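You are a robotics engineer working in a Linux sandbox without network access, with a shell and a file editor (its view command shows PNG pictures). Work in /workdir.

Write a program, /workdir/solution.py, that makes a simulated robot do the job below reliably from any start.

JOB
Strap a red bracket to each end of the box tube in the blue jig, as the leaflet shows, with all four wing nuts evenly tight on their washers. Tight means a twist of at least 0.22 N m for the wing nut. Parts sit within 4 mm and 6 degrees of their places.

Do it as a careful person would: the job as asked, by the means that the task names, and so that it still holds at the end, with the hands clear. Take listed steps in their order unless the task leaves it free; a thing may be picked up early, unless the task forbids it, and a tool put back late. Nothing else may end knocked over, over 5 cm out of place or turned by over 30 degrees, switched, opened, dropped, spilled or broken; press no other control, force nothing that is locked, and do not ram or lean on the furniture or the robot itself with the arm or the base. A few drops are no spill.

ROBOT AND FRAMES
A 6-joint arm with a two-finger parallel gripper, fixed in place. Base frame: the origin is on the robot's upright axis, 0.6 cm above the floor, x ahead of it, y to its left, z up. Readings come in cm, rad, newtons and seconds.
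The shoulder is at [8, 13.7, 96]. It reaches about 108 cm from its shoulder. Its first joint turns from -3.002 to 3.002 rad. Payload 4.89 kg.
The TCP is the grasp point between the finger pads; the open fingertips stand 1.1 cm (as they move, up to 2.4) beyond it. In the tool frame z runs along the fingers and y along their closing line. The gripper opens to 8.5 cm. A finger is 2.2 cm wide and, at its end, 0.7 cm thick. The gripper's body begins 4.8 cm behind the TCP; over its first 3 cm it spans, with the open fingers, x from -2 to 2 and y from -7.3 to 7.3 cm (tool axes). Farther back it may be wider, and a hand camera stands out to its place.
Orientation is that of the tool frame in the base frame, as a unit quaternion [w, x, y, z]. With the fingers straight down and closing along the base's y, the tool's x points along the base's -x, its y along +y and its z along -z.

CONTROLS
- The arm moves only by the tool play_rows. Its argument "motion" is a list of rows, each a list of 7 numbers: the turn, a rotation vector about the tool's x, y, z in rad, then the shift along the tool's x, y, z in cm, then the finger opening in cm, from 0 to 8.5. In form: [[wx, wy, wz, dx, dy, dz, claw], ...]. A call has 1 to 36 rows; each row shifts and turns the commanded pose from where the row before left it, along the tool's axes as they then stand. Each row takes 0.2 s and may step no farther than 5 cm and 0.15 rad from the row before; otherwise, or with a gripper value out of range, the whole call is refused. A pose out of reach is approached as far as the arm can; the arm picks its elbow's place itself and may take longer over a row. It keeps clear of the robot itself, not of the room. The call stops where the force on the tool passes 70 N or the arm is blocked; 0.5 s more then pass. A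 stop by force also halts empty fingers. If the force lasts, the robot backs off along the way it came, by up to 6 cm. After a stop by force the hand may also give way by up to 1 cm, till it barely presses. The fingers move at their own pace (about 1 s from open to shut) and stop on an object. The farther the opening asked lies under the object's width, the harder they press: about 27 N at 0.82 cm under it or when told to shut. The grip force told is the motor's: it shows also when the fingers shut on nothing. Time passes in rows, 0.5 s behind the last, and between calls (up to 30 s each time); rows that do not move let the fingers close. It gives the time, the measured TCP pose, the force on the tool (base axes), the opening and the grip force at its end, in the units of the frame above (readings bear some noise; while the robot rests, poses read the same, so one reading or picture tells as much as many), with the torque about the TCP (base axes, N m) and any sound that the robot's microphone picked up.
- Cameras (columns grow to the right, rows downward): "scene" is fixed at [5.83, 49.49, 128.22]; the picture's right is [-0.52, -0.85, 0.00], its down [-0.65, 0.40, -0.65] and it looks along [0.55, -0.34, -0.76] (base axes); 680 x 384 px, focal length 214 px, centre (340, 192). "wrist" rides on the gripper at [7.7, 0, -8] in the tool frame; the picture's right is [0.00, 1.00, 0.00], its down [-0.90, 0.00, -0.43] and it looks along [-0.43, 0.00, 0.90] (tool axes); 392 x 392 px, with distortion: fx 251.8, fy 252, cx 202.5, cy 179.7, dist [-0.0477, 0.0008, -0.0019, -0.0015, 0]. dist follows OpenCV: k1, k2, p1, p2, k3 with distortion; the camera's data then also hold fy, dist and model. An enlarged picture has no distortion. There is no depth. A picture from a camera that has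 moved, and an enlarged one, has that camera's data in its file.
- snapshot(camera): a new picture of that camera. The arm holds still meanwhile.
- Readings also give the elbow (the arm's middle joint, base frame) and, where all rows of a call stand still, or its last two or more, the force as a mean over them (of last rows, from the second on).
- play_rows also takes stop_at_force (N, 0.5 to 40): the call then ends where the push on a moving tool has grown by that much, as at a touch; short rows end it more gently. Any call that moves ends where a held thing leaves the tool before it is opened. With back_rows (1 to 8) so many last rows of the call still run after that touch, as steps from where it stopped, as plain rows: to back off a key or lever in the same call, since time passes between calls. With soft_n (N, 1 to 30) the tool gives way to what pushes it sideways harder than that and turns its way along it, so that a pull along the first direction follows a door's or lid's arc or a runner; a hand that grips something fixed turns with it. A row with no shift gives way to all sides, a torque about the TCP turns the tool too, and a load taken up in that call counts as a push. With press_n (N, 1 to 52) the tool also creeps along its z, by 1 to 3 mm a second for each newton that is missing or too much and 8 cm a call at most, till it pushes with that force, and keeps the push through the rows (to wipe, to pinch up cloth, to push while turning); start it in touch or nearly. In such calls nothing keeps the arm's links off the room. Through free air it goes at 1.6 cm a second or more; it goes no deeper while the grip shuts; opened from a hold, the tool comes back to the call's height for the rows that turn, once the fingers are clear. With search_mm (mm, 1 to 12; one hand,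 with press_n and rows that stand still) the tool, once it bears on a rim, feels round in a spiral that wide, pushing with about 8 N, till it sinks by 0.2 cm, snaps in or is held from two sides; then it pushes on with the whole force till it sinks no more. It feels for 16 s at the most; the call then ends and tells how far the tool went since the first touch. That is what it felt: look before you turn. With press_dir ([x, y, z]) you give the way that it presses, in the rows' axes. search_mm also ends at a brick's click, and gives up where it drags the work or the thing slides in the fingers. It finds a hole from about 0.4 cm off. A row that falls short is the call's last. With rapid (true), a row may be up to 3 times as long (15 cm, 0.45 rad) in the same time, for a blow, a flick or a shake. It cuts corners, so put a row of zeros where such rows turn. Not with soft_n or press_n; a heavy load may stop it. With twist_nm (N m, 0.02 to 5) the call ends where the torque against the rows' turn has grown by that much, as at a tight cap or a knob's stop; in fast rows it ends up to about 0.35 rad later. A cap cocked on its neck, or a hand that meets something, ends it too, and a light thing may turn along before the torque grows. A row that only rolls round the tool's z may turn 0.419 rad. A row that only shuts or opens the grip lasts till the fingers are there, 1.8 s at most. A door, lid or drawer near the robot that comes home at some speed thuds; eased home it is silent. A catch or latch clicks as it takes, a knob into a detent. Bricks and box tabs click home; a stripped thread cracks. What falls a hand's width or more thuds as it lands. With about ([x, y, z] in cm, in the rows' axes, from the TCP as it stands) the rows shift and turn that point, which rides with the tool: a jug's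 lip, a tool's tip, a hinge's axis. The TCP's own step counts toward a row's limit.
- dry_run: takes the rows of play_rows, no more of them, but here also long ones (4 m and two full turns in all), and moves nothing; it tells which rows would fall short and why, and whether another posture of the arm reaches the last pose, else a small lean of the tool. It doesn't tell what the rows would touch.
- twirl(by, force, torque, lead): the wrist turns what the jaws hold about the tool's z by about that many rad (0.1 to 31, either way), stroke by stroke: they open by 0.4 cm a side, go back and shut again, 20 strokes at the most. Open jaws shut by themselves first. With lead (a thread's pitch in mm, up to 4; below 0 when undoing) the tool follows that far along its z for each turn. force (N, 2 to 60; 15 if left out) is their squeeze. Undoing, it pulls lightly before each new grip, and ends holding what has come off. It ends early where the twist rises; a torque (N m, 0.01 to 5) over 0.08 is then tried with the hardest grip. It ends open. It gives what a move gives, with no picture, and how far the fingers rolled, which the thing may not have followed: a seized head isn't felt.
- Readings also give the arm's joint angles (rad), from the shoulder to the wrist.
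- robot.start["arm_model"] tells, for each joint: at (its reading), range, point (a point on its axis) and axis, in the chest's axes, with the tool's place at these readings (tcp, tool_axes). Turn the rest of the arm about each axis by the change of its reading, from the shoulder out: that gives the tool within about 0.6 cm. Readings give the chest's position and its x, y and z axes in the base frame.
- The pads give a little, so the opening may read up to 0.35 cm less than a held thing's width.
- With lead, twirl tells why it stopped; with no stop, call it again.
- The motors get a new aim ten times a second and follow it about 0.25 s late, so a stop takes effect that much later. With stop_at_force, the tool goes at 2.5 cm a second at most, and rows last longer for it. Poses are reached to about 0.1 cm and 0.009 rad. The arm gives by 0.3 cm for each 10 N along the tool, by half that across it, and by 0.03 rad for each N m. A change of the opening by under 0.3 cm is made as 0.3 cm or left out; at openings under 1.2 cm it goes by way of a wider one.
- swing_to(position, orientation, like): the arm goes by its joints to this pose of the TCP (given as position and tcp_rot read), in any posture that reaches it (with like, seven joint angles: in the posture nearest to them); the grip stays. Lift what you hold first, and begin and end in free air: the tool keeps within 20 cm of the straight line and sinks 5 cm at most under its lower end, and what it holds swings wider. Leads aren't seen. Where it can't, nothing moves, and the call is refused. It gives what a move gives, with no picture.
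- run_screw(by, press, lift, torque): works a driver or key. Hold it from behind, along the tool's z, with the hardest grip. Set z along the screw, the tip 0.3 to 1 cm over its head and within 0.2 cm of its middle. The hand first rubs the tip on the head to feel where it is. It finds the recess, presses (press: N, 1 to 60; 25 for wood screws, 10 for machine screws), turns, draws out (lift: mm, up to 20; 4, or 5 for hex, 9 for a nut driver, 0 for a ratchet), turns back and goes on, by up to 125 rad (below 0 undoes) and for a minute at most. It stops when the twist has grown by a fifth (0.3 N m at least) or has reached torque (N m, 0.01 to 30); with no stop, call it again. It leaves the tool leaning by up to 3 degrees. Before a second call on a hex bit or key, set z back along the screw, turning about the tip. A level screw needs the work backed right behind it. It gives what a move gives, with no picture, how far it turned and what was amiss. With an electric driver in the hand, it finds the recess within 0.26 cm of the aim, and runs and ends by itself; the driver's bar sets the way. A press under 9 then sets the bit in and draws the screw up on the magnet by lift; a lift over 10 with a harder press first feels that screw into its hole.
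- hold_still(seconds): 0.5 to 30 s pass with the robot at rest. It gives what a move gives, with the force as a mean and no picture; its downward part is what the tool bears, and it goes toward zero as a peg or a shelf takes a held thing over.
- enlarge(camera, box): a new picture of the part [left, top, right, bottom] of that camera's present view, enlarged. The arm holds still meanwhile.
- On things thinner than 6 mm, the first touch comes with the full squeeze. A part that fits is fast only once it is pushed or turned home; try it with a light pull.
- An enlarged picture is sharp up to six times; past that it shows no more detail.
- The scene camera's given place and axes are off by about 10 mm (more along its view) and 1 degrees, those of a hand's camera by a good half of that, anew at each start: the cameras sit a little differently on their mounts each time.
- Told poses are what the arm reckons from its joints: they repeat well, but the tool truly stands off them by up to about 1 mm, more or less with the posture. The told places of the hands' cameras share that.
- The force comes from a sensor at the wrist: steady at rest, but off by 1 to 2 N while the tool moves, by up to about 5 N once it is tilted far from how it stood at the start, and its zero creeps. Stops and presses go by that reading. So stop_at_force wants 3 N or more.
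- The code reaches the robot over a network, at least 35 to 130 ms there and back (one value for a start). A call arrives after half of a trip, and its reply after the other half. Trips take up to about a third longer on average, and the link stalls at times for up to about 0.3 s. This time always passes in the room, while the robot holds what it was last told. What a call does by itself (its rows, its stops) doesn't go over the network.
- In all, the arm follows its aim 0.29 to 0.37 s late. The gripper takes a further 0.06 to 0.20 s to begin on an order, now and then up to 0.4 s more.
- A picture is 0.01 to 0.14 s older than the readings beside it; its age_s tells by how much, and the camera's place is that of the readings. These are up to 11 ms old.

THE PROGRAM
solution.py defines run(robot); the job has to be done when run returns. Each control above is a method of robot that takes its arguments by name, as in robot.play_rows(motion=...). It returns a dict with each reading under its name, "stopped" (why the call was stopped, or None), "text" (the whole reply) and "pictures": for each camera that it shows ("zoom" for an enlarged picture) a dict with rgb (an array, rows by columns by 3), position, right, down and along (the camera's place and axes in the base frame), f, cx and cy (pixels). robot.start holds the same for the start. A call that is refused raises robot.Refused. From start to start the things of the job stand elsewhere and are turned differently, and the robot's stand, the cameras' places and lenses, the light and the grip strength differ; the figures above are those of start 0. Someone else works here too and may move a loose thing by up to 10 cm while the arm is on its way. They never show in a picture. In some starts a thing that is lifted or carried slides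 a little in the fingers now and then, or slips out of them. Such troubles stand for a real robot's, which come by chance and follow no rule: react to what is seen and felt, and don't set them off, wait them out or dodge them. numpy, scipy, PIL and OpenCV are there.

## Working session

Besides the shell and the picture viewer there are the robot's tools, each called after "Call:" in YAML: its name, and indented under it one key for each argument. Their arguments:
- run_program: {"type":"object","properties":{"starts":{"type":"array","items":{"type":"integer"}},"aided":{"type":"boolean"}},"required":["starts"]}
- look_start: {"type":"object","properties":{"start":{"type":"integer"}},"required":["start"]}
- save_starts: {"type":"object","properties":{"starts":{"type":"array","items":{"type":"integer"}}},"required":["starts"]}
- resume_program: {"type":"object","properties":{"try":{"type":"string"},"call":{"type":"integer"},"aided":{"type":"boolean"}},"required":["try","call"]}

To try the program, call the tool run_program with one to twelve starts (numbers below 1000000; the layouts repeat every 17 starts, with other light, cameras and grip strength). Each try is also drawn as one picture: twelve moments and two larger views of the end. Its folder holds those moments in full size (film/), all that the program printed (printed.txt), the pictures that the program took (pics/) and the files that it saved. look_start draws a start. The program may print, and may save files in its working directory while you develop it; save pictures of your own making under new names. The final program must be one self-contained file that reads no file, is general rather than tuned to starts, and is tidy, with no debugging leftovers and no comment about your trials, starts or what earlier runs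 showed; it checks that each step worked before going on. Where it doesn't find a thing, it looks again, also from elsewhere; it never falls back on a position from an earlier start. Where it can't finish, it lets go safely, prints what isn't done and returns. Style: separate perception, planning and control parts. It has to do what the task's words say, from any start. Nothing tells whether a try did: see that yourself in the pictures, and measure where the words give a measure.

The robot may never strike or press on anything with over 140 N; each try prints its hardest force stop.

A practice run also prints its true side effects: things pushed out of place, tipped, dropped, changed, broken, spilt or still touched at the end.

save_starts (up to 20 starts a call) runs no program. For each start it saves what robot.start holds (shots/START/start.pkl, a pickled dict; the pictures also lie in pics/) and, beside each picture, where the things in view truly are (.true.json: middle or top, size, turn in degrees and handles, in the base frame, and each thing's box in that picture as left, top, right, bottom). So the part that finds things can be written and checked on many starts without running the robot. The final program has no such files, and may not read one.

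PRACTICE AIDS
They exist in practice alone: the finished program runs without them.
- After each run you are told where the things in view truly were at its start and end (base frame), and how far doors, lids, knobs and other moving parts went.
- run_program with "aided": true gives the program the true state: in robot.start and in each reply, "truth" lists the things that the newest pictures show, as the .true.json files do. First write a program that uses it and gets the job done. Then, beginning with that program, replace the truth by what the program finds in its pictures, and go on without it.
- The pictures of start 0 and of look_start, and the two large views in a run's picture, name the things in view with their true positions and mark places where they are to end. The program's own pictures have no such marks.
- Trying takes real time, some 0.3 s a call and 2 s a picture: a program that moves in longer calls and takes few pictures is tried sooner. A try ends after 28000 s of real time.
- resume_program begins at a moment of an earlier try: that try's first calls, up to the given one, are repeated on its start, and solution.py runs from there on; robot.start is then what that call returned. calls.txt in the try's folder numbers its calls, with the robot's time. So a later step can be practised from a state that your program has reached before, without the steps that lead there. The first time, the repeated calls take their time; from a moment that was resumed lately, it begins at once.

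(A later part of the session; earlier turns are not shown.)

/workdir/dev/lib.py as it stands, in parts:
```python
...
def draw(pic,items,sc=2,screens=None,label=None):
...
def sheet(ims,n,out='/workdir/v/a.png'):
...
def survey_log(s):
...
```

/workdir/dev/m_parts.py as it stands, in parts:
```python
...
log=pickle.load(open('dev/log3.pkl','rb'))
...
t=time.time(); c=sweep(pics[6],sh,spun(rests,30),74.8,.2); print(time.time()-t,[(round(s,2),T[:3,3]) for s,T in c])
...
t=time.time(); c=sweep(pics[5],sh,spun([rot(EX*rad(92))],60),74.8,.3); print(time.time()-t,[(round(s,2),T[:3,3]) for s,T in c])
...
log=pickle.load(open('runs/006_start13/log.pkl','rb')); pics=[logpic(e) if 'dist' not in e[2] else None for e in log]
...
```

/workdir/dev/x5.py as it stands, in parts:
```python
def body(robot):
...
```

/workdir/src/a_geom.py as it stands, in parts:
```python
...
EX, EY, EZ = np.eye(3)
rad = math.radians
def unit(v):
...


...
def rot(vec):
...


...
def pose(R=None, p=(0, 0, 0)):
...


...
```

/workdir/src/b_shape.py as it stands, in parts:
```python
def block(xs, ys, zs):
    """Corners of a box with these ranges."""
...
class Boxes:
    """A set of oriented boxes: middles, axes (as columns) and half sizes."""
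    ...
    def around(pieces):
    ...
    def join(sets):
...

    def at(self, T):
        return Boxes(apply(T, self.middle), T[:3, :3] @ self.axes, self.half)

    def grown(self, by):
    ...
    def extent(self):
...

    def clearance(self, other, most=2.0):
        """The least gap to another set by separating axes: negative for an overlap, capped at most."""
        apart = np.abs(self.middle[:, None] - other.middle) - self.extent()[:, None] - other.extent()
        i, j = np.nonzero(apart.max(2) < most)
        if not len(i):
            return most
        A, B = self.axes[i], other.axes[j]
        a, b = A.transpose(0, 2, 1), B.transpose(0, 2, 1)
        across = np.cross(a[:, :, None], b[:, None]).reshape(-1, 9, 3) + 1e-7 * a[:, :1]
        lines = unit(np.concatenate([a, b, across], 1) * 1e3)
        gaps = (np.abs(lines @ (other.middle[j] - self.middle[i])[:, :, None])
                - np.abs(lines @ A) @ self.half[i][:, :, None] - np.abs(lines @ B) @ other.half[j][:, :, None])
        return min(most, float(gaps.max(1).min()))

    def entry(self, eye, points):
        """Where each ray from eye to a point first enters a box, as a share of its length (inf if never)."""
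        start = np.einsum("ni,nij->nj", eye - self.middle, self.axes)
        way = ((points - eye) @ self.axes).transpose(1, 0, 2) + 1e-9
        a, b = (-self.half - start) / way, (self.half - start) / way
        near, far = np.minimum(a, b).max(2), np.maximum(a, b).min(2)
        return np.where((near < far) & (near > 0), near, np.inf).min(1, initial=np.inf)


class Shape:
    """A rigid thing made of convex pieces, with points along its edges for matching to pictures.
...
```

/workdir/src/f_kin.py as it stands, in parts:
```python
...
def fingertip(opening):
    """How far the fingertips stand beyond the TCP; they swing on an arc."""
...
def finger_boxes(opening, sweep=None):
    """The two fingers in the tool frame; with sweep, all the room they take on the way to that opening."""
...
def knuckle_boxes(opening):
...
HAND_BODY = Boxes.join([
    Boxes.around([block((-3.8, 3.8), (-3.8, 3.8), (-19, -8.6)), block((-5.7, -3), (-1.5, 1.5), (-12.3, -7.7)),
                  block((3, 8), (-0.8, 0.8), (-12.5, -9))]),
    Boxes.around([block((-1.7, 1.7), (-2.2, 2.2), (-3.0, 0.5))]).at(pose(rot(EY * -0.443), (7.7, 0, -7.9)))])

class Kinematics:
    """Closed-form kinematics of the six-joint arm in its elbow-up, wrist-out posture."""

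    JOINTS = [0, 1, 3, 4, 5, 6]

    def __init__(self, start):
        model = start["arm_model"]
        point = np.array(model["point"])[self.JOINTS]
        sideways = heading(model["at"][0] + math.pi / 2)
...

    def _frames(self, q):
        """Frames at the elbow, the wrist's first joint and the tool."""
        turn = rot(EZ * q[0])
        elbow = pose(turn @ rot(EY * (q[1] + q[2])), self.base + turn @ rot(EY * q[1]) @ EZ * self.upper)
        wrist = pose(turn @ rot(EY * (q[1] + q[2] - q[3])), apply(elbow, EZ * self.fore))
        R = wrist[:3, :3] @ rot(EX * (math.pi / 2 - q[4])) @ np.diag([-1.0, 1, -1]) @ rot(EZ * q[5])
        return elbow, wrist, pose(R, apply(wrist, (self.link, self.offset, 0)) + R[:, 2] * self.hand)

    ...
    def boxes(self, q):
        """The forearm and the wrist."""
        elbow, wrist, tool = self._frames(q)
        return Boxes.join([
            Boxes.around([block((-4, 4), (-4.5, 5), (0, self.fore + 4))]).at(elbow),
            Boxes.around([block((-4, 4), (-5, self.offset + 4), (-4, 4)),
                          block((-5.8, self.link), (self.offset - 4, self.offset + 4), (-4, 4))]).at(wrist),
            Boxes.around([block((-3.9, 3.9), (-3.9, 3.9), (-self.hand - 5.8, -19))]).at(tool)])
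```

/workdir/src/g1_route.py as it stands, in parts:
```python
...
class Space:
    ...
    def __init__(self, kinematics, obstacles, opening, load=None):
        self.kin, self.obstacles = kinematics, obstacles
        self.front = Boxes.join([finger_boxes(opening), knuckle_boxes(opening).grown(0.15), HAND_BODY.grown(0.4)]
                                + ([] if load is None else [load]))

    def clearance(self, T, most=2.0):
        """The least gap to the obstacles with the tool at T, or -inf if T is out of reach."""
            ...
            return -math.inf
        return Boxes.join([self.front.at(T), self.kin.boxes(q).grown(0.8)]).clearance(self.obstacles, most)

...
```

```bash
cd /workdir
python - <<'E'
import re
p='/workdir/src/b_shape.py'; s=open(p).read()
s=s.replace('''    def at(self, T):
        return Boxes(apply''','''    def __getitem__(self, index):
        return Boxes(self.middle[index], self.axes[index], self.half[index])

    def at(self, T):
        return Boxes(apply''')
a=s.index('    def clearance(self, other'); b=s.index('    def entry(')
s=s[:a]+'''    def gaps(self, other, most=2.0):
        """Each box's least gap to another set by separating axes: negative for an overlap, capped at most."""
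        apart = np.abs(self.middle[:, None] - other.middle) - self.extent()[:, None] - other.extent()
        i, j = np.nonzero((apart < most).all(2))
        A, B = self.axes[i], other.axes[j]
        a, b = A.transpose(0, 2, 1), B.transpose(0, 2, 1)
        across = np.cross(a[:, :, None], b[:, None]).reshape(-1, 9, 3) + 1e-7 * a[:, :1]
        lines = unit(np.concatenate([a, b, across], 1) * 1e3)
        gaps = (np.abs(lines @ (other.middle[j] - self.middle[i])[:, :, None])
                - np.abs(lines @ A) @ self.half[i][:, :, None] - np.abs(lines @ B) @ other.half[j][:, :, None])
        least = np.full(len(self.middle), float(most))
        np.minimum.at(least, i, gaps[..., 0].max(1))
        return least

    def clearance(self, other, most=2.0):
        return float(self.gaps(other, most).min())

'''+s[b:]
open(p,'w').write(s)
p='/workdir/src/f_kin.py'; s=open(p).read()
a=s.index('        elbow, wrist, tool = self._frames(q)\n        return Boxes.join')
s=s[:a]+'''        return Boxes.join([body.at(T) for body, T in zip(self.bodies, self._frames(q))])


'''
s=s.replace('''@ along

    def _frames''','''@ along
        self.bodies = [Boxes.around(pieces).grown(0.8) for pieces in (
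            [block((-4, 4), (-4.5, 5), (0, self.fore + 4))],
            [block((-4, 4), (-5, self.offset + 4), (-4, 4)),
             block((-5.8, self.link), (self.offset - 4, self.offset + 4), (-4, 4))],
            [block((-3.9, 3.9), (-3.9, 3.9), (-self.hand - 5.8, -19))])]

    def _frames''')
s=s.replace('''class Kinematics:''','''def hand_boxes(opening, sweep=None):
    return Boxes.join([finger_boxes(opening, sweep), knuckle_boxes(opening).grown(0.15), HAND_BODY.grown(0.4)])


class Kinematics:''')
open(p,'w').write(s)
p='/workdir/src/g1_route.py'; s=open(p).read()
s=s.replace('''Boxes.join([finger_boxes(opening), knuckle_boxes(opening).grown(0.15), HAND_BODY.grown(0.4)]
                                + ([] if load is None else [load]))''','''Boxes.join([hand_boxes(opening)] + ([] if load is None else [load]))''').replace("self.kin.boxes(q).grown(0.8)","self.kin.boxes(q)")
open(p,'w').write(s)
E
cat dev/m_parts.py | head -30; python - <<'E'
exec(open('/workdir/dev/lib.py').read())
L=pickle.load(open('/workdir/runs/005_start3/log.pkl','rb'))
print([(i,e[0]) for i,e in enumerate(L)])
# leaflet
ims=[]
for s in (0,5,11):
    S=survey_log(s); J=S['J']; t=[t for t in S['things'] if t['name']=='leaflet'][0]
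    T=pose(rot(EZ*rad(t['yaw'])),[*t['centre'][:2],J[2,3]-.8])
    sh=Shape([np.array([[x,y,z] for x in(-21,21) for y,z in((-6.05,0),(6.05,0),(6.05,29.5))])],.8)
    e=[e for e in S['events'] if e['name'] in('leaf','wide')]
    ims+=[draw(S['P'][k['pic']],[(sh,T)],1) for k in (e[2],e[5],e[6],e[-1])]
sheet(ims,4)
E
```

```text
exec(open('/workdir/dev/lib.py').read())
log=pickle.load(open('dev/log3.pkl','rb'))
def nut(R,H,c,t,hole,**w):
    out=[(w[f'x{i}'],w[f'z{i}']) for i in range(7)]
    wing=np.array([[x,y,z] for x,z in out for y in (-t,t)])
    return Shape([lathe([(R,0),(R,H)])]+mirrored(wing,'x'),0.083,[((0,0,0),-EZ,hole),((0,0,H),EZ,hole)])
P=dict(R=.85,H=1.0,c=.05,t=.2,hole=.5)
for i,(x,z) in enumerate([(.75,.18),(1.3,.39),(1.9,1.2),(1.9,1.79),(1.68,2.07),(1.19,2.02),(.72,.97)]): P[f'x{i}']=x;P[f'z{i}']=z
sh=nut(**P); pics=[logpic(e,D3) for e in log]
rests=[rot(EY*a)@rot(EX*math.pi/2) for a in(.33,-.33)]+[rot(EX*rad(123)),np.eye(3)]
t=time.time(); c=sweep(pics[6],sh,spun(rests,30),74.8,.2); print(time.time()-t,[(round(s,2),T[:3,3]) for s,T in c])
best=max([fit(sh,c[0][1]@pose(rot(EZ*a)),pics[6:10]) for a in (0,.66,-.66)],key=lambda x:x[1]); T=best[0]; print(best)
obs=[[p,fit(sh,T,[p],(.1,.05))[0]] for p in pics[6:10]]
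P=measure(nut,P,obs,fixed=('R','c','x0','z6'),reach=(.15,.1,.1,.07,.05,.04,.03)); sh=nut(**P)
T,s=fit(sh,T,pics[6:10]); print(s,T,[norm(apply(o,sh.middle)-p.eye)/norm(apply(T,sh.middle)-p.eye) for p,o in obs])
ims=[]
def strap(L,W,t,bx,br,H,hr,hh):
    return Shape([block((-L,L),(-W,W),(0,t))]+mirrored(lathe([(hr,t),(hr,hh)],(bx,0),6),'x')+mirrored(lathe([(br,hh),(br,H)],(bx,0),24),'x'),.21)
P=dict(L=4.8,W=.6,t=.35,bx=4.0,br=.39,H=7.4,hr=.7,hh=.85); sh=strap(**P)
t=time.time(); c=sweep(pics[5],sh,spun([rot(EX*rad(92))],60),74.8,.3); print(time.time()-t,[(round(s,2),T[:3,3]) for s,T in c])
ps=[pics[i] for i in (5,3,4)]
T,s=fit(sh,c[0][1],ps); obs=[[p,T] for p in ps]
P=measure(strap,P,obs,fixed=('L',)); sh=strap(**P); print(fit(sh,T,ps))
ims+=[draw(p,[(sh,T)],1.3) for p,T in obs[:2]]

log=pickle.load(open('runs/006_start13/log.pkl','rb')); pics=[logpic(e) if 'dist' not in e[2] else None for e in log]
def bracket(L,y0,y1,t,H,bx,hr,sx,sz,sr):
    return Shape([block((-L,L),(y0,y1),(-t,0)),block((-L,L),(y1-t,y1),(-H,-t))],.23,[((s*bx,0,0),EZ,hr) for s in(1,-1)]+[((s*sx,y1,sz),EY,sr) for s in (1,-1)])
P=dict(L=7.8,y0=-1.7,y1=2.1,t=.3,H=3.8,bx=4,hr=.55,sx=6.2,sz=-2.2,sr=.55); sh=bracket(**P)
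c=sweep(pics[20],sh,spun([np.eye(3)],90),76.1,.4); print([(round(s,2),T[:3,3]) for s,T in c])
[(0, {'stopped': None, 'text': 'time_s: 5.4\nposition: [58.7, 49.39, 88.76]\ntcp_rot: [-0.121, -0.425, 0.895, -0.058]\nwrist_force: [-0.8, 0.1, 0.4]\nmean force: [-0.47, 0.14, 0.38]\ntorque: [0.0, -0.14, 0.06]\nopening: 8.53\nfinger_force: 0.1\njoint angles: [0.593, 0.791, 0.0, 1.072, 1.606, 1.649, -0.284]\nelbow: [30.7, 17.5, 125.88]\nchest position: [-0.02, 0.01, 96.01]\nchest axes: [[1.0, 0.0, 0.0], [0.0, 1.0, 0.0], [0.0, 0.0, 1.0]]', 'time_s': 5.4, 'position': [58.7, 49.39, 88.76], 'tcp_rot': [-0.121, -0.425, 0.895, -0.058], 'wrist_force': [-0.8, 0.1, 0.4], 'mean force': [-0.47, 0.14, 0.38], 'torque': [0.0, -0.14, 0.06], 'opening': 8.53, 'finger_force': 0.1, 'joint angles': [0.593, 0.791, 0.0, 1.072, 1.606, 1.649, -0.284], 'elbow': [30.7, 17.5, 125.88], 'chest position': [-0.02, 0.01, 96.01], 'chest axes': [[1.0, 0.0, 0.0], [0.0, 1.0, 0.0], [0.0, 0.0, 1.0]], 'truth': [{'name': 'box tube', 'centre': [26.3, 80.8, 77.8], 'size': [22.0, 4.0, 6.0], 'yaw': 124.0, 'tilt': 0, 'foot_top_z': [74.8, 80.8]}, {'name': 'black bolt strap', 'centre': [57.9, 62.0, 75.3], 'size': [9.6, 1.2, 7.4], 'yaw': -39.0, 'tilt': 92, 'foot_top_z': [74.5, 76.1]}, {'name': 'red angle bracket', 'centre': [39.8, 70.1, 78.6], 'size': [15.6, 3.8, 3.8], 'yaw': -135.0, 'tilt': 90, 'foot_top_z': [76.7, 80.5]}, {'name': 'large washer', 'centre': [78.9, 42.7, 77.1], 'size': [2.4, 2.4, 0.2], 'yaw': -129.0, 'tilt': 0, 'foot_top_z': [77.0, 77.2]}, {'name': 'large washer', 'centre': [83.6, 38.9, 77.1], 'size': [2.4, 2.4, 0.2], 'yaw': -129.0, 'tilt': 0, 'foot_top_z': [77.0, 77.2]}, {'name': 'black bolt strap', 'centre': [67.9, 54.8, 75.3], 'size': [9.6, 1.2, 7.4], 'yaw': -27.0, 'tilt': 92, 'foot_top_z': [74.5, 76.1]}, {'name':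 'red angle bracket', 'centre': [45.1, 64.8, 78.6], 'size': [15.6, 3.8, 3.8], 'yaw': -135.0, 'tilt': 90, 'foot_top_z': [76.7, 80.5]}, {'name': 'large washer', 'centre': [82.1, 46.6, 77.1], 'size': [2.4, 2.4, 0.2], 'yaw': -129.0, 'tilt': 0, 'foot_top_z': [77.0, 77.2]}, {'name': 'large washer', 'centre': [86.8, 42.8, 77.1], 'size': [2.4, 2.4, 0.2], 'yaw': -129.0, 'tilt': 0, 'foot_top_z': [77.0, 77.2]}, {'name': 'wing nut', 'centre': [73.1, 20.0, 75.6], 'size': [3.8, 1.7, 2.1], 'yaw': 92.0, 'tilt': 90, 'foot_top_z': [74.8, 76.5]}, {'name': 'wing nut', 'centre': [53.5, 35.6, 75.6], 'size': [3.8, 1.7, 2.1], 'yaw': 19.0, 'tilt': 90, 'foot_top_z': [74.1, 77.0]}, {'name': 'wing nut', 'centre': [64.2, 44.6, 76.3], 'size': [3.8, 1.7, 2.1], 'yaw': -45.0, 'tilt': 123, 'foot_top_z': [75.0, 77.6]}, {'name': 'wing nut', 'centre': [71.2, 57.3, 75.6], 'size': [3.8, 1.7, 2.1], 'yaw': 134.0, 'tilt': 90, 'foot_top_z': [74.8, 76.5]}, {'name': 'leaflet', 'centre': [72.7, 72.0, 89.5], 'size': [42.0, 12.1, 29.5], 'yaw': -39.0, 'tilt': 0, 'foot_top_z': [74.8, 104.2]}, {'name': 'peg board', 'centre': [79.7, 38.8, 76.1], 'size': [12.0, 21.0, 2.6], 'yaw': -39.0, 'tilt': 0, 'foot_top_z': [74.8, 77.4]}, {'name': 'batten board', 'centre': [42.1, 67.8, 77.5], 'size': [13.0, 17.0, 5.4], 'yaw': -45.0, 'tilt': 0, 'foot_top_z': [74.8, 80.2]}]}), (1, {'stopped': None, 'text': 'time_s: 5.4\nposition: [58.7, 49.39, 88.76]\ntcp_rot: [-0.121, -0.425, 0.895, -0.058]\nwrist_force: [-0.8, 0.1, 0.4]\nmean force: [-0.47, 0.14, 0.38]\ntorque: [0.0, -0.14, 0.06]\nopening: 8.53\nfinger_force: 0.1\njoint angles: [0.593, 0.791, 0.0, 1.072, 1.606, 1.649, -0.284]\nelbow: [30.7, 17.5, 125.88]\nchest position: [-0.02, 0.01, 96.01]\nchest axes: [[1.0, 0.0, 0.0], [0.0, 1.0, 0.0], [0.0, 0.0, 1.0]]', 'time_s': 5.4, 'position': [58.7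, 49.39, 88.76], 'tcp_rot': [-0.121, -0.425, 0.895, -0.058], 'wrist_force': [-0.8, 0.1, 0.4], 'mean force': [-0.47, 0.14, 0.38], 'torque': [0.0, -0.14, 0.06], 'opening': 8.53, 'finger_force': 0.1, 'joint angles': [0.593, 0.791, 0.0, 1.072, 1.606, 1.649, -0.284], 'elbow': [30.7, 17.5, 125.88], 'chest position': [-0.02, 0.01, 96.01], 'chest axes': [[1.0, 0.0, 0.0], [0.0, 1.0, 0.0], [0.0, 0.0, 1.0]], 'truth': [{'name': 'box tube', 'centre': [26.3, 80.8, 77.8], 'size': [22.0, 4.0, 6.0], 'yaw': 124.0, 'tilt': 0, 'foot_top_z': [74.8, 80.8]}, {'name': 'black bolt strap', 'centre': [57.9, 62.0, 75.3], 'size': [9.6, 1.2, 7.4], 'yaw': -39.0, 'tilt': 92, 'foot_top_z': [74.5, 76.1]}, {'name': 'red angle bracket', 'centre': [39.8, 70.1, 78.6], 'size': [15.6, 3.8, 3.8], 'yaw': -135.0, 'tilt': 90, 'foot_top_z': [76.7, 80.5]}, {'name': 'large washer', 'centre': [78.9, 42.7, 77.1], 'size': [2.4, 2.4, 0.2], 'yaw': -129.0, 'tilt': 0, 'foot_top_z': [77.0, 77.2]}, {'name': 'large washer', 'centre': [83.6, 38.9, 77.1], 'size': [2.4, 2.4, 0.2], 'yaw': -129.0, 'tilt': 0, 'foot_top_z': [77.0, 77.2]}, {'name': 'black bolt strap', 'centre': [67.9, 54.8, 75.3], 'size': [9.6, 1.2, 7.4], 'yaw': -27.0, 'tilt': 92, 'foot_top_z': [74.5, 76.1]}, {'name': 'red angle bracket', 'centre': [45.1, 64.8, 78.6], 'size': [15.6, 3.8, 3.8], 'yaw': -135.0, 'tilt': 90, 'foot_top_z': [76.7, 80.5]}, {'name': 'large washer', 'centre': [82.1, 46.6, 77.1], 'size': [2.4, 2.4, 0.2], 'yaw': -129.0, 'tilt': 0, 'foot_top_z': [77.0, 77.2]}, {'name': 'large washer', 'centre': [86.8, 42.8, 77.1], 'size': [2.4, 2.4, 0.2], 'yaw': -129.0, 'tilt': 0, 'foot_top_z': [77.0, 77.2]}, {'name': 'wing nut', 'centre': [73.1, 20.0, 75.6], 'size': [3.8, 1.7, 2.1], 'yaw': 92.0, 'tilt': 90, 'foot_top_z': [74.8, 76.5]}, {'name': 'wing nut', 'centre':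 [53.5, 35.6, 75.6], 'size': [3.8, 1.7, 2.1], 'yaw': 19.0, 'tilt': 90, 'foot_top_z': [74.1, 77.0]}, {'name': 'wing nut', 'centre': [64.2, 44.6, 76.3], 'size': [3.8, 1.7, 2.1], 'yaw': -45.0, 'tilt': 123, 'foot_top_z': [75.0, 77.6]}, {'name': 'wing nut', 'centre': [71.2, 57.3, 75.6], 'size': [3.8, 1.7, 2.1], 'yaw': 134.0, 'tilt': 90, 'foot_top_z': [74.8, 76.5]}, {'name': 'leaflet', 'centre': [72.7, 72.0, 89.5], 'size': [42.0, 12.1, 29.5], 'yaw': -39.0, 'tilt': 0, 'foot_top_z': [74.8, 104.2]}, {'name': 'peg board', 'centre': [79.7, 38.8, 76.1], 'size': [12.0, 21.0, 2.6], 'yaw': -39.0, 'tilt': 0, 'foot_top_z': [74.8, 77.4]}, {'name': 'batten board', 'centre': [42.1, 67.8, 77.5], 'size': [13.0, 17.0, 5.4], 'yaw': -45.0, 'tilt': 0, 'foot_top_z': [74.8, 80.2]}]}), (2, {'stopped': None, 'text': 'time_s: 5.4\nposition: [58.7, 49.39, 88.76]\ntcp_rot: [-0.121, -0.425, 0.895, -0.058]\nwrist_force: [-0.8, 0.1, 0.4]\nmean force: [-0.47, 0.14, 0.38]\ntorque: [0.0, -0.14, 0.06]\nopening: 8.53\nfinger_force: 0.1\njoint angles: [0.593, 0.791, 0.0, 1.072, 1.606, 1.649, -0.284]\nelbow: [30.7, 17.5, 125.88]\nchest position: [-0.02, 0.01, 96.01]\nchest axes: [[1.0, 0.0, 0.0], [0.0, 1.0, 0.0], [0.0, 0.0, 1.0]]', 'time_s': 5.4, 'position': [58.7, 49.39, 88.76], 'tcp_rot': [-0.121, -0.425, 0.895, -0.058], 'wrist_force': [-0.8, 0.1, 0.4], 'mean force': [-0.47, 0.14, 0.38], 'torque': [0.0, -0.14, 0.06], 'opening': 8.53, 'finger_force': 0.1, 'joint angles': [0.593, 0.791, 0.0, 1.072, 1.606, 1.649, -0.284], 'elbow': [30.7, 17.5, 125.88], 'chest position': [-0.02, 0.01, 96.01], 'chest axes': [[1.0, 0.0, 0.0], [0.0, 1.0, 0.0], [0.0, 0.0, 1.0]], 'truth': [{'name': 'box tube', 'centre': [26.3, 80.8, 77.8], 'size': [22.0, 4.0, 6.0], 'yaw': 124.0, 'tilt': 0, 'foot_top_z': [74.8, 80.8]}, {'name': 'black bolt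 strap', 'centre': [57.9, 62.0, 75.3], 'size': [9.6, 1.2, 7.4], 'yaw': -39.0, 'tilt': 92, 'foot_top_z': [74.5, 76.1]}, {'name': 'red angle bracket', 'centre': [39.8, 70.1, 78.6], 'size': [15.6, 3.8, 3.8], 'yaw': -135.0, 'tilt': 90, 'foot_top_z': [76.7, 80.5]}, {'name': 'large washer', 'centre': [78.9, 42.7, 77.1], 'size': [2.4, 2.4, 0.2], 'yaw': -129.0, 'tilt': 0, 'foot_top_z': [77.0, 77.2]}, {'name': 'large washer', 'centre': [83.6, 38.9, 77.1], 'size': [2.4, 2.4, 0.2], 'yaw': -129.0, 'tilt': 0, 'foot_top_z': [77.0, 77.2]}, {'name': 'black bolt strap', 'centre': [67.9, 54.8, 75.3], 'size': [9.6, 1.2, 7.4], 'yaw': -27.0, 'tilt': 92, 'foot_top_z': [74.5, 76.1]}, {'name': 'red angle bracket', 'centre': [45.1, 64.8, 78.6], 'size': [15.6, 3.8, 3.8], 'yaw': -135.0, 'tilt': 90, 'foot_top_z': [76.7, 80.5]}, {'name': 'large washer', 'centre': [82.1, 46.6, 77.1], 'size': [2.4, 2.4, 0.2], 'yaw': -129.0, 'tilt': 0, 'foot_top_z': [77.0, 77.2]}, {'name': 'large washer', 'centre': [86.8, 42.8, 77.1], 'size': [2.4, 2.4, 0.2], 'yaw': -129.0, 'tilt': 0, 'foot_top_z': [77.0, 77.2]}, {'name': 'wing nut', 'centre': [73.1, 20.0, 75.6], 'size': [3.8, 1.7, 2.1], 'yaw': 92.0, 'tilt': 90, 'foot_top_z': [74.8, 76.5]}, {'name': 'wing nut', 'centre': [53.5, 35.6, 75.6], 'size': [3.8, 1.7, 2.1], 'yaw': 19.0, 'tilt': 90, 'foot_top_z': [74.1, 77.0]}, {'name': 'wing nut', 'centre': [64.2, 44.6, 76.3], 'size': [3.8, 1.7, 2.1], 'yaw': -45.0, 'tilt': 123, 'foot_top_z': [75.0, 77.6]}, {'name': 'wing nut', 'centre': [71.2, 57.3, 75.6], 'size': [3.8, 1.7, 2.1], 'yaw': 134.0, 'tilt': 90, 'foot_top_z': [74.8, 76.5]}, {'name': 'leaflet', 'centre': [72.7, 72.0, 89.5], 'size': [42.0, 12.1, 29.5], 'yaw': -39.0, 'tilt': 0, 'foot_top_z': [74.8, 104.2]}, {'name': 'peg board', 'centre': [79.7, 38.8, 76.1], 'size': [12.0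, 21.0, 2.6], 'yaw': -39.0, 'tilt': 0, 'foot_top_z': [74.8, 77.4]}, {'name': 'batten board', 'centre': [42.1, 67.8, 77.5], 'size': [13.0, 17.0, 5.4], 'yaw': -45.0, 'tilt': 0, 'foot_top_z': [74.8, 80.2]}]}), (3, {'stopped': None, 'text': 'time_s: 8.7\nposition: [65.53, 45.05, 80.96]\ntcp_rot: [-0.08, -0.43, 0.898, -0.039]\nwrist_force: [-0.9, 0.0, 0.3]\nmean force: [-0.84, 0.0, 0.19]\ntorque: [0.01, -0.13, 0.01]\nopening: 8.53\nfinger_force: 0.1\njoint angles: [0.49, 0.869, 0.0, 1.15, 1.857, 1.642, -0.398]\nelbow: [34.29, 15.9, 123.4]\nchest position: [-0.02, 0.01, 96.01]\nchest axes: [[1.0, 0.0, 0.0], [0.0, 1.0, 0.0], [0.0, 0.0, 1.0]]', 'time_s': 8.7, 'position': [65.53, 45.05, 80.96], 'tcp_rot': [-0.08, -0.43, 0.898, -0.039], 'wrist_force': [-0.9, 0.0, 0.3], 'mean force': [-0.84, 0.0, 0.19], 'torque': [0.01, -0.13, 0.01], 'opening': 8.53, 'finger_force': 0.1, 'joint angles': [0.49, 0.869, 0.0, 1.15, 1.857, 1.642, -0.398], 'elbow': [34.29, 15.9, 123.4], 'chest position': [-0.02, 0.01, 96.01], 'chest axes': [[1.0, 0.0, 0.0], [0.0, 1.0, 0.0], [0.0, 0.0, 1.0]], 'truth': [{'name': 'box tube', 'centre': [26.3, 80.8, 77.8], 'size': [22.0, 4.0, 6.0], 'yaw': 124.0, 'tilt': 0, 'foot_top_z': [74.8, 80.8]}, {'name': 'black bolt strap', 'centre': [57.9, 62.0, 75.3], 'size': [9.6, 1.2, 7.4], 'yaw': -39.0, 'tilt': 92, 'foot_top_z': [74.5, 76.1]}, {'name': 'red angle bracket', 'centre': [39.8, 70.1, 78.6], 'size': [15.6, 3.8, 3.8], 'yaw': -135.0, 'tilt': 90, 'foot_top_z': [76.7, 80.5]}, {'name': 'large washer', 'centre': [78.9, 42.7, 77.1], 'size': [2.4, 2.4, 0.2], 'yaw': -129.0, 'tilt': 0, 'foot_top_z': [77.0, 77.2]}, {'name': 'large washer', 'centre': [83.6, 38.9, 77.1], 'size': [2.4, 2.4, 0.2], 'yaw': -129.0, 'tilt': 0, 'foot_top_z': [77.0, 77.2]}, {'name': 'black bolt strap', 'centre':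 [67.9, 54.8, 75.3], 'size': [9.6, 1.2, 7.4], 'yaw': -27.0, 'tilt': 92, 'foot_top_z': [74.5, 76.1]}, {'name': 'red angle bracket', 'centre': [45.1, 64.8, 78.6], 'size': [15.6, 3.8, 3.8], 'yaw': -135.0, 'tilt': 90, 'foot_top_z': [76.7, 80.5]}, {'name': 'large washer', 'centre': [82.1, 46.6, 77.1], 'size': [2.4, 2.4, 0.2], 'yaw': -129.0, 'tilt': 0, 'foot_top_z': [77.0, 77.2]}, {'name': 'large washer', 'centre': [86.8, 42.8, 77.1], 'size': [2.4, 2.4, 0.2], 'yaw': -129.0, 'tilt': 0, 'foot_top_z': [77.0, 77.2]}, {'name': 'wing nut', 'centre': [73.1, 20.0, 75.6], 'size': [3.8, 1.7, 2.1], 'yaw': 92.0, 'tilt': 90, 'foot_top_z': [74.8, 76.5]}, {'name': 'wing nut', 'centre': [53.5, 35.6, 75.6], 'size': [3.8, 1.7, 2.1], 'yaw': 19.0, 'tilt': 90, 'foot_top_z': [74.1, 77.0]}, {'name': 'wing nut', 'centre': [64.2, 44.6, 76.3], 'size': [3.8, 1.7, 2.1], 'yaw': -45.0, 'tilt': 123, 'foot_top_z': [75.0, 77.6]}, {'name': 'wing nut', 'centre': [71.2, 57.3, 75.6], 'size': [3.8, 1.7, 2.1], 'yaw': 134.0, 'tilt': 90, 'foot_top_z': [74.8, 76.5]}, {'name': 'peg board', 'centre': [79.7, 38.8, 76.1], 'size': [12.0, 21.0, 2.6], 'yaw': -39.0, 'tilt': 0, 'foot_top_z': [74.8, 77.4]}, {'name': 'leaflet', 'centre': [72.7, 72.0, 89.5], 'size': [42.0, 12.1, 29.5], 'yaw': -39.0, 'tilt': 0, 'foot_top_z': [74.8, 104.2]}, {'name': 'square picket', 'centre': [89.8, 27.3, 85.5], 'size': [1.2, 1.2, 18.4], 'yaw': -39.0, 'tilt': 0, 'foot_top_z': [76.3, 94.7]}]}), (4, {'stopped': None, 'text': 'time_s: 8.7\nposition: [65.53, 45.05, 80.96]\ntcp_rot: [-0.08, -0.43, 0.898, -0.039]\nwrist_force: [-0.9, 0.0, 0.3]\nmean force: [-0.84, 0.0, 0.19]\ntorque: [0.01, -0.13, 0.01]\nopening: 8.53\nfinger_force: 0.1\njoint angles: [0.49, 0.869, 0.0, 1.15, 1.857, 1.642, -0.398]\nelbow: [34.29, 15.9, 123.4]\nchest position: [-0.02, 0.01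, 96.01]\nchest axes: [[1.0, 0.0, 0.0], [0.0, 1.0, 0.0], [0.0, 0.0, 1.0]]', 'time_s': 8.7, 'position': [65.53, 45.05, 80.96], 'tcp_rot': [-0.08, -0.43, 0.898, -0.039], 'wrist_force': [-0.9, 0.0, 0.3], 'mean force': [-0.84, 0.0, 0.19], 'torque': [0< truncated 30129 characters >ce: 0.0\njoint angles: [0.187, 0.457, 0.0, 1.944, 2.332, 1.141, -1.723]\nelbow: [24.32, 4.19, 134.09]\nchest position: [-0.02, 0.01, 96.01]\nchest axes: [[1.0, 0.0, 0.0], [0.0, 1.0, 0.0], [0.0, 0.0, 1.0]]', 'time_s': 29.6, 'position': [54.36, 33.02, 82.5], 'tcp_rot': [-0.123, 0.793, -0.57, -0.177], 'wrist_force': [0.6, -0.4, -0.4], 'mean force': [0.59, -0.37, -0.41], 'torque': [0.08, 0.11, 0.0], 'opening': 8.53, 'finger_force': 0.0, 'joint angles': [0.187, 0.457, 0.0, 1.944, 2.332, 1.141, -1.723], 'elbow': [24.32, 4.19, 134.09], 'chest position': [-0.02, 0.01, 96.01], 'chest axes': [[1.0, 0.0, 0.0], [0.0, 1.0, 0.0], [0.0, 0.0, 1.0]], 'truth': [{'name': 'box tube', 'centre': [26.3, 80.8, 77.8], 'size': [22.0, 4.0, 6.0], 'yaw': 124.0, 'tilt': 0, 'foot_top_z': [74.8, 80.8]}, {'name': 'black bolt strap', 'centre': [57.9, 62.0, 75.3], 'size': [9.6, 1.2, 7.4], 'yaw': -39.0, 'tilt': 92, 'foot_top_z': [74.5, 76.1]}, {'name': 'red angle bracket', 'centre': [39.8, 70.1, 78.6], 'size': [15.6, 3.8, 3.8], 'yaw': -135.0, 'tilt': 90, 'foot_top_z': [76.7, 80.5]}, {'name': 'large washer', 'centre': [78.9, 42.7, 77.1], 'size': [2.4, 2.4, 0.2], 'yaw': -129.0, 'tilt': 0, 'foot_top_z': [77.0, 77.2]}, {'name': 'large washer', 'centre': [83.6, 38.9, 77.1], 'size': [2.4, 2.4, 0.2], 'yaw': -129.0, 'tilt': 0, 'foot_top_z': [77.0, 77.2]}, {'name': 'black bolt strap', 'centre': [67.9, 54.8, 75.3], 'size': [9.6, 1.2, 7.4], 'yaw': -27.0, 'tilt': 92, 'foot_top_z': [74.5, 76.1]}, {'name': 'red angle bracket', 'centre': [45.1, 64.8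, 78.6], 'size': [15.6, 3.8, 3.8], 'yaw': -135.0, 'tilt': 90, 'foot_top_z': [76.7, 80.5]}, {'name': 'large washer', 'centre': [82.1, 46.6, 77.1], 'size': [2.4, 2.4, 0.2], 'yaw': -129.0, 'tilt': 0, 'foot_top_z': [77.0, 77.2]}, {'name': 'large washer', 'centre': [86.8, 42.8, 77.1], 'size': [2.4, 2.4, 0.2], 'yaw': -129.0, 'tilt': 0, 'foot_top_z': [77.0, 77.2]}, {'name': 'wing nut', 'centre': [73.1, 20.0, 75.6], 'size': [3.8, 1.7, 2.1], 'yaw': 92.0, 'tilt': 90, 'foot_top_z': [74.8, 76.5]}, {'name': 'wing nut', 'centre': [53.5, 35.6, 75.6], 'size': [3.8, 1.7, 2.1], 'yaw': 19.0, 'tilt': 90, 'foot_top_z': [74.1, 77.0]}, {'name': 'wing nut', 'centre': [64.2, 44.6, 76.3], 'size': [3.8, 1.7, 2.1], 'yaw': -45.0, 'tilt': 123, 'foot_top_z': [75.0, 77.6]}, {'name': 'wing nut', 'centre': [71.2, 57.3, 75.6], 'size': [3.8, 1.7, 2.1], 'yaw': 134.0, 'tilt': 90, 'foot_top_z': [74.8, 76.5]}, {'name': 'peg board', 'centre': [79.7, 38.8, 76.1], 'size': [12.0, 21.0, 2.6], 'yaw': -39.0, 'tilt': 0, 'foot_top_z': [74.8, 77.4]}, {'name': 'square picket', 'centre': [81.4, 16.8, 85.5], 'size': [1.2, 1.2, 18.4], 'yaw': -39.0, 'tilt': 0, 'foot_top_z': [76.3, 94.7]}, {'name': 'square picket', 'centre': [84.2, 20.3, 85.5], 'size': [1.2, 1.2, 18.4], 'yaw': -39.0, 'tilt': 0, 'foot_top_z': [76.3, 94.7]}]}), (15, {'stopped': None, 'text': 'time_s: 34.3\nposition: [50.93, 34.7, 82.4]\ntcp_rot: [0.211, -0.165, 0.963, 0.038]\nwrist_force: [0.0, -0.9, -0.2]\nmean force: [0.07, -0.76, -0.12]\ntorque: [0.11, -0.04, 0.07]\nopening: 8.53\nfinger_force: 0.1\njoint angles: [0.436, 0.426, 0.0, 2.22, 3.079, 1.609, 0.089]\nelbow: [21.6, 8.1, 134.7]\nchest position: [-0.02, 0.01, 96.01]\nchest axes: [[1.0, 0.0, 0.0], [0.0, 1.0, 0.0], [0.0, 0.0, 1.0]]', 'time_s': 34.3, 'position': [50.93, 34.7, 82.4], 'tcp_rot': [0.211, -0.165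, 0.963, 0.038], 'wrist_force': [0.0, -0.9, -0.2], 'mean force': [0.07, -0.76, -0.12], 'torque': [0.11, -0.04, 0.07], 'opening': 8.53, 'finger_force': 0.1, 'joint angles': [0.436, 0.426, 0.0, 2.22, 3.079, 1.609, 0.089], 'elbow': [21.6, 8.1, 134.7], 'chest position': [-0.02, 0.01, 96.01], 'chest axes': [[1.0, 0.0, 0.0], [0.0, 1.0, 0.0], [0.0, 0.0, 1.0]], 'truth': [{'name': 'box tube', 'centre': [26.3, 80.8, 77.8], 'size': [22.0, 4.0, 6.0], 'yaw': 124.0, 'tilt': 0, 'foot_top_z': [74.8, 80.8]}, {'name': 'black bolt strap', 'centre': [57.9, 62.0, 75.3], 'size': [9.6, 1.2, 7.4], 'yaw': -39.0, 'tilt': 92, 'foot_top_z': [74.5, 76.1]}, {'name': 'red angle bracket', 'centre': [39.8, 70.1, 78.6], 'size': [15.6, 3.8, 3.8], 'yaw': -135.0, 'tilt': 90, 'foot_top_z': [76.7, 80.5]}, {'name': 'large washer', 'centre': [78.9, 42.7, 77.1], 'size': [2.4, 2.4, 0.2], 'yaw': -129.0, 'tilt': 0, 'foot_top_z': [77.0, 77.2]}, {'name': 'large washer', 'centre': [83.6, 38.9, 77.1], 'size': [2.4, 2.4, 0.2], 'yaw': -129.0, 'tilt': 0, 'foot_top_z': [77.0, 77.2]}, {'name': 'black bolt strap', 'centre': [67.9, 54.8, 75.3], 'size': [9.6, 1.2, 7.4], 'yaw': -27.0, 'tilt': 92, 'foot_top_z': [74.5, 76.1]}, {'name': 'red angle bracket', 'centre': [45.1, 64.8, 78.6], 'size': [15.6, 3.8, 3.8], 'yaw': -135.0, 'tilt': 90, 'foot_top_z': [76.7, 80.5]}, {'name': 'large washer', 'centre': [82.1, 46.6, 77.1], 'size': [2.4, 2.4, 0.2], 'yaw': -129.0, 'tilt': 0, 'foot_top_z': [77.0, 77.2]}, {'name': 'large washer', 'centre': [86.8, 42.8, 77.1], 'size': [2.4, 2.4, 0.2], 'yaw': -129.0, 'tilt': 0, 'foot_top_z': [77.0, 77.2]}, {'name': 'wing nut', 'centre': [73.1, 20.0, 75.6], 'size': [3.8, 1.7, 2.1], 'yaw': 92.0, 'tilt': 90, 'foot_top_z': [74.8, 76.5]}, {'name': 'wing nut', 'centre': [53.5, 35.6, 75.6], 'size': [3.8, 1.7, 2.1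], 'yaw': 19.0, 'tilt': 90, 'foot_top_z': [74.1, 77.0]}, {'name': 'wing nut', 'centre': [64.2, 44.6, 76.3], 'size': [3.8, 1.7, 2.1], 'yaw': -45.0, 'tilt': 123, 'foot_top_z': [75.0, 77.6]}, {'name': 'wing nut', 'centre': [71.2, 57.3, 75.6], 'size': [3.8, 1.7, 2.1], 'yaw': 134.0, 'tilt': 90, 'foot_top_z': [74.8, 76.5]}, {'name': 'peg board', 'centre': [79.7, 38.8, 76.1], 'size': [12.0, 21.0, 2.6], 'yaw': -39.0, 'tilt': 0, 'foot_top_z': [74.8, 77.4]}, {'name': 'batten board', 'centre': [42.1, 67.8, 77.5], 'size': [13.0, 17.0, 5.4], 'yaw': -45.0, 'tilt': 0, 'foot_top_z': [74.8, 80.2]}, {'name': 'square picket', 'centre': [81.4, 16.8, 85.5], 'size': [1.2, 1.2, 18.4], 'yaw': -39.0, 'tilt': 0, 'foot_top_z': [76.3, 94.7]}]}), (16, {'stopped': None, 'text': 'time_s: 34.3\nposition: [50.93, 34.7, 82.4]\ntcp_rot: [0.211, -0.165, 0.963, 0.038]\nwrist_force: [0.0, -0.9, -0.2]\nmean force: [0.07, -0.76, -0.12]\ntorque: [0.11, -0.04, 0.07]\nopening: 8.53\nfinger_force: 0.1\njoint angles: [0.436, 0.426, 0.0, 2.22, 3.079, 1.609, 0.089]\nelbow: [21.6, 8.1, 134.7]\nchest position: [-0.02, 0.01, 96.01]\nchest axes: [[1.0, 0.0, 0.0], [0.0, 1.0, 0.0], [0.0, 0.0, 1.0]]', 'time_s': 34.3, 'position': [50.93, 34.7, 82.4], 'tcp_rot': [0.211, -0.165, 0.963, 0.038], 'wrist_force': [0.0, -0.9, -0.2], 'mean force': [0.07, -0.76, -0.12], 'torque': [0.11, -0.04, 0.07], 'opening': 8.53, 'finger_force': 0.1, 'joint angles': [0.436, 0.426, 0.0, 2.22, 3.079, 1.609, 0.089], 'elbow': [21.6, 8.1, 134.7], 'chest position': [-0.02, 0.01, 96.01], 'chest axes': [[1.0, 0.0, 0.0], [0.0, 1.0, 0.0], [0.0, 0.0, 1.0]], 'truth': [{'name': 'box tube', 'centre': [26.3, 80.8, 77.8], 'size': [22.0, 4.0, 6.0], 'yaw': 124.0, 'tilt': 0, 'foot_top_z': [74.8, 80.8]}, {'name': 'black bolt strap', 'centre': [57.9, 62.0, 75.3], 'size':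 [9.6, 1.2, 7.4], 'yaw': -39.0, 'tilt': 92, 'foot_top_z': [74.5, 76.1]}, {'name': 'red angle bracket', 'centre': [39.8, 70.1, 78.6], 'size': [15.6, 3.8, 3.8], 'yaw': -135.0, 'tilt': 90, 'foot_top_z': [76.7, 80.5]}, {'name': 'large washer', 'centre': [78.9, 42.7, 77.1], 'size': [2.4, 2.4, 0.2], 'yaw': -129.0, 'tilt': 0, 'foot_top_z': [77.0, 77.2]}, {'name': 'large washer', 'centre': [83.6, 38.9, 77.1], 'size': [2.4, 2.4, 0.2], 'yaw': -129.0, 'tilt': 0, 'foot_top_z': [77.0, 77.2]}, {'name': 'black bolt strap', 'centre': [67.9, 54.8, 75.3], 'size': [9.6, 1.2, 7.4], 'yaw': -27.0, 'tilt': 92, 'foot_top_z': [74.5, 76.1]}, {'name': 'red angle bracket', 'centre': [45.1, 64.8, 78.6], 'size': [15.6, 3.8, 3.8], 'yaw': -135.0, 'tilt': 90, 'foot_top_z': [76.7, 80.5]}, {'name': 'large washer', 'centre': [82.1, 46.6, 77.1], 'size': [2.4, 2.4, 0.2], 'yaw': -129.0, 'tilt': 0, 'foot_top_z': [77.0, 77.2]}, {'name': 'large washer', 'centre': [86.8, 42.8, 77.1], 'size': [2.4, 2.4, 0.2], 'yaw': -129.0, 'tilt': 0, 'foot_top_z': [77.0, 77.2]}, {'name': 'wing nut', 'centre': [73.1, 20.0, 75.6], 'size': [3.8, 1.7, 2.1], 'yaw': 92.0, 'tilt': 90, 'foot_top_z': [74.8, 76.5]}, {'name': 'wing nut', 'centre': [53.5, 35.6, 75.6], 'size': [3.8, 1.7, 2.1], 'yaw': 19.0, 'tilt': 90, 'foot_top_z': [74.1, 77.0]}, {'name': 'wing nut', 'centre': [64.2, 44.6, 76.3], 'size': [3.8, 1.7, 2.1], 'yaw': -45.0, 'tilt': 123, 'foot_top_z': [75.0, 77.6]}, {'name': 'wing nut', 'centre': [71.2, 57.3, 75.6], 'size': [3.8, 1.7, 2.1], 'yaw': 134.0, 'tilt': 90, 'foot_top_z': [74.8, 76.5]}, {'name': 'peg board', 'centre': [79.7, 38.8, 76.1], 'size': [12.0, 21.0, 2.6], 'yaw': -39.0, 'tilt': 0, 'foot_top_z': [74.8, 77.4]}, {'name': 'batten board', 'centre': [42.1, 67.8, 77.5], 'size': [13.0, 17.0, 5.4], 'yaw': -45.0, 'tilt': 0, 'foot_top_z':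 [74.8, 80.2]}, {'name': 'square picket', 'centre': [81.4, 16.8, 85.5], 'size': [1.2, 1.2, 18.4], 'yaw': -39.0, 'tilt': 0, 'foot_top_z': [76.3, 94.7]}]}), (17, {'stopped': None, 'text': 'time_s: 39.1\nposition: [52.59, 38.14, 82.54]\ntcp_rot: [0.178, 0.57, 0.793, -0.124]\nwrist_force: [-0.5, -0.1, 0.5]\nmean force: [-1.05, -0.09, 0.2]\ntorque: [0.01, -0.09, 0.05]\nopening: 8.53\nfinger_force: 0.1\njoint angles: [0.627, 0.585, 0.0, 1.7, 2.154, 1.988, 1.901]\nelbow: [24.59, 14.31, 131.41]\nchest position: [-0.02, 0.01, 96.01]\nchest axes: [[1.0, 0.0, 0.0], [0.0, 1.0, 0.0], [0.0, 0.0, 1.0]]', 'time_s': 39.1, 'position': [52.59, 38.14, 82.54], 'tcp_rot': [0.178, 0.57, 0.793, -0.124], 'wrist_force': [-0.5, -0.1, 0.5], 'mean force': [-1.05, -0.09, 0.2], 'torque': [0.01, -0.09, 0.05], 'opening': 8.53, 'finger_force': 0.1, 'joint angles': [0.627, 0.585, 0.0, 1.7, 2.154, 1.988, 1.901], 'elbow': [24.59, 14.31, 131.41], 'chest position': [-0.02, 0.01, 96.01], 'chest axes': [[1.0, 0.0, 0.0], [0.0, 1.0, 0.0], [0.0, 0.0, 1.0]], 'truth': [{'name': 'box tube', 'centre': [26.3, 80.8, 77.8], 'size': [22.0, 4.0, 6.0], 'yaw': 124.0, 'tilt': 0, 'foot_top_z': [74.8, 80.8]}, {'name': 'black bolt strap', 'centre': [57.9, 62.0, 75.3], 'size': [9.6, 1.2, 7.4], 'yaw': -39.0, 'tilt': 92, 'foot_top_z': [74.5, 76.1]}, {'name': 'red angle bracket', 'centre': [39.8, 70.1, 78.6], 'size': [15.6, 3.8, 3.8], 'yaw': -135.0, 'tilt': 90, 'foot_top_z': [76.7, 80.5]}, {'name': 'large washer', 'centre': [78.9, 42.7, 77.1], 'size': [2.4, 2.4, 0.2], 'yaw': -129.0, 'tilt': 0, 'foot_top_z': [77.0, 77.2]}, {'name': 'large washer', 'centre': [83.6, 38.9, 77.1], 'size': [2.4, 2.4, 0.2], 'yaw': -129.0, 'tilt': 0, 'foot_top_z': [77.0, 77.2]}, {'name': 'black bolt strap', 'centre': [67.9, 54.8, 75.3], 'size': [9.6, 1.2, 7.4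], 'yaw': -27.0, 'tilt': 92, 'foot_top_z': [74.5, 76.1]}, {'name': 'red angle bracket', 'centre': [45.1, 64.8, 78.6], 'size': [15.6, 3.8, 3.8], 'yaw': -135.0, 'tilt': 90, 'foot_top_z': [76.7, 80.5]}, {'name': 'large washer', 'centre': [82.1, 46.6, 77.1], 'size': [2.4, 2.4, 0.2], 'yaw': -129.0, 'tilt': 0, 'foot_top_z': [77.0, 77.2]}, {'name': 'large washer', 'centre': [86.8, 42.8, 77.1], 'size': [2.4, 2.4, 0.2], 'yaw': -129.0, 'tilt': 0, 'foot_top_z': [77.0, 77.2]}, {'name': 'wing nut', 'centre': [73.1, 20.0, 75.6], 'size': [3.8, 1.7, 2.1], 'yaw': 92.0, 'tilt': 90, 'foot_top_z': [74.8, 76.5]}, {'name': 'wing nut', 'centre': [53.5, 35.6, 75.6], 'size': [3.8, 1.7, 2.1], 'yaw': 19.0, 'tilt': 90, 'foot_top_z': [74.1, 77.0]}, {'name': 'wing nut', 'centre': [64.2, 44.6, 76.3], 'size': [3.8, 1.7, 2.1], 'yaw': -45.0, 'tilt': 123, 'foot_top_z': [75.0, 77.6]}, {'name': 'wing nut', 'centre': [71.2, 57.3, 75.6], 'size': [3.8, 1.7, 2.1], 'yaw': 134.0, 'tilt': 90, 'foot_top_z': [74.8, 76.5]}, {'name': 'peg board', 'centre': [79.7, 38.8, 76.1], 'size': [12.0, 21.0, 2.6], 'yaw': -39.0, 'tilt': 0, 'foot_top_z': [74.8, 77.4]}, {'name': 'batten board', 'centre': [42.1, 67.8, 77.5], 'size': [13.0, 17.0, 5.4], 'yaw': -45.0, 'tilt': 0, 'foot_top_z': [74.8, 80.2]}, {'name': 'square picket', 'centre': [81.4, 16.8, 85.5], 'size': [1.2, 1.2, 18.4], 'yaw': -39.0, 'tilt': 0, 'foot_top_z': [76.3, 94.7]}]}), (18, {'stopped': None, 'text': 'time_s: 39.1\nposition: [52.59, 38.14, 82.54]\ntcp_rot: [0.178, 0.57, 0.793, -0.124]\nwrist_force: [-0.5, -0.1, 0.5]\nmean force: [-1.05, -0.09, 0.2]\ntorque: [0.01, -0.09, 0.05]\nopening: 8.53\nfinger_force: 0.1\njoint angles: [0.627, 0.585, 0.0, 1.7, 2.154, 1.988, 1.901]\nelbow: [24.59, 14.31, 131.41]\nchest position: [-0.02, 0.01, 96.01]\nchest axes: [[1.0, 0.0,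 0.0], [0.0, 1.0, 0.0], [0.0, 0.0, 1.0]]', 'time_s': 39.1, 'position': [52.59, 38.14, 82.54], 'tcp_rot': [0.178, 0.57, 0.793, -0.124], 'wrist_force': [-0.5, -0.1, 0.5], 'mean force': [-1.05, -0.09, 0.2], 'torque': [0.01, -0.09, 0.05], 'opening': 8.53, 'finger_force': 0.1, 'joint angles': [0.627, 0.585, 0.0, 1.7, 2.154, 1.988, 1.901], 'elbow': [24.59, 14.31, 131.41], 'chest position': [-0.02, 0.01, 96.01], 'chest axes': [[1.0, 0.0, 0.0], [0.0, 1.0, 0.0], [0.0, 0.0, 1.0]], 'truth': [{'name': 'box tube', 'centre': [26.3, 80.8, 77.8], 'size': [22.0, 4.0, 6.0], 'yaw': 124.0, 'tilt': 0, 'foot_top_z': [74.8, 80.8]}, {'name': 'black bolt strap', 'centre': [57.9, 62.0, 75.3], 'size': [9.6, 1.2, 7.4], 'yaw': -39.0, 'tilt': 92, 'foot_top_z': [74.5, 76.1]}, {'name': 'red angle bracket', 'centre': [39.8, 70.1, 78.6], 'size': [15.6, 3.8, 3.8], 'yaw': -135.0, 'tilt': 90, 'foot_top_z': [76.7, 80.5]}, {'name': 'large washer', 'centre': [78.9, 42.7, 77.1], 'size': [2.4, 2.4, 0.2], 'yaw': -129.0, 'tilt': 0, 'foot_top_z': [77.0, 77.2]}, {'name': 'large washer', 'centre': [83.6, 38.9, 77.1], 'size': [2.4, 2.4, 0.2], 'yaw': -129.0, 'tilt': 0, 'foot_top_z': [77.0, 77.2]}, {'name': 'black bolt strap', 'centre': [67.9, 54.8, 75.3], 'size': [9.6, 1.2, 7.4], 'yaw': -27.0, 'tilt': 92, 'foot_top_z': [74.5, 76.1]}, {'name': 'red angle bracket', 'centre': [45.1, 64.8, 78.6], 'size': [15.6, 3.8, 3.8], 'yaw': -135.0, 'tilt': 90, 'foot_top_z': [76.7, 80.5]}, {'name': 'large washer', 'centre': [82.1, 46.6, 77.1], 'size': [2.4, 2.4, 0.2], 'yaw': -129.0, 'tilt': 0, 'foot_top_z': [77.0, 77.2]}, {'name': 'large washer', 'centre': [86.8, 42.8, 77.1], 'size': [2.4, 2.4, 0.2], 'yaw': -129.0, 'tilt': 0, 'foot_top_z': [77.0, 77.2]}, {'name': 'wing nut', 'centre': [73.1, 20.0, 75.6], 'size': [3.8, 1.7, 2.1], 'yaw':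 92.0, 'tilt': 90, 'foot_top_z': [74.8, 76.5]}, {'name': 'wing nut', 'centre': [53.5, 35.6, 75.6], 'size': [3.8, 1.7, 2.1], 'yaw': 19.0, 'tilt': 90, 'foot_top_z': [74.1, 77.0]}, {'name': 'wing nut', 'centre': [64.2, 44.6, 76.3], 'size': [3.8, 1.7, 2.1], 'yaw': -45.0, 'tilt': 123, 'foot_top_z': [75.0, 77.6]}, {'name': 'wing nut', 'centre': [71.2, 57.3, 75.6], 'size': [3.8, 1.7, 2.1], 'yaw': 134.0, 'tilt': 90, 'foot_top_z': [74.8, 76.5]}, {'name': 'peg board', 'centre': [79.7, 38.8, 76.1], 'size': [12.0, 21.0, 2.6], 'yaw': -39.0, 'tilt': 0, 'foot_top_z': [74.8, 77.4]}, {'name': 'batten board', 'centre': [42.1, 67.8, 77.5], 'size': [13.0, 17.0, 5.4], 'yaw': -45.0, 'tilt': 0, 'foot_top_z': [74.8, 80.2]}, {'name': 'square picket', 'centre': [81.4, 16.8, 85.5], 'size': [1.2, 1.2, 18.4], 'yaw': -39.0, 'tilt': 0, 'foot_top_z': [76.3, 94.7]}]})]
```

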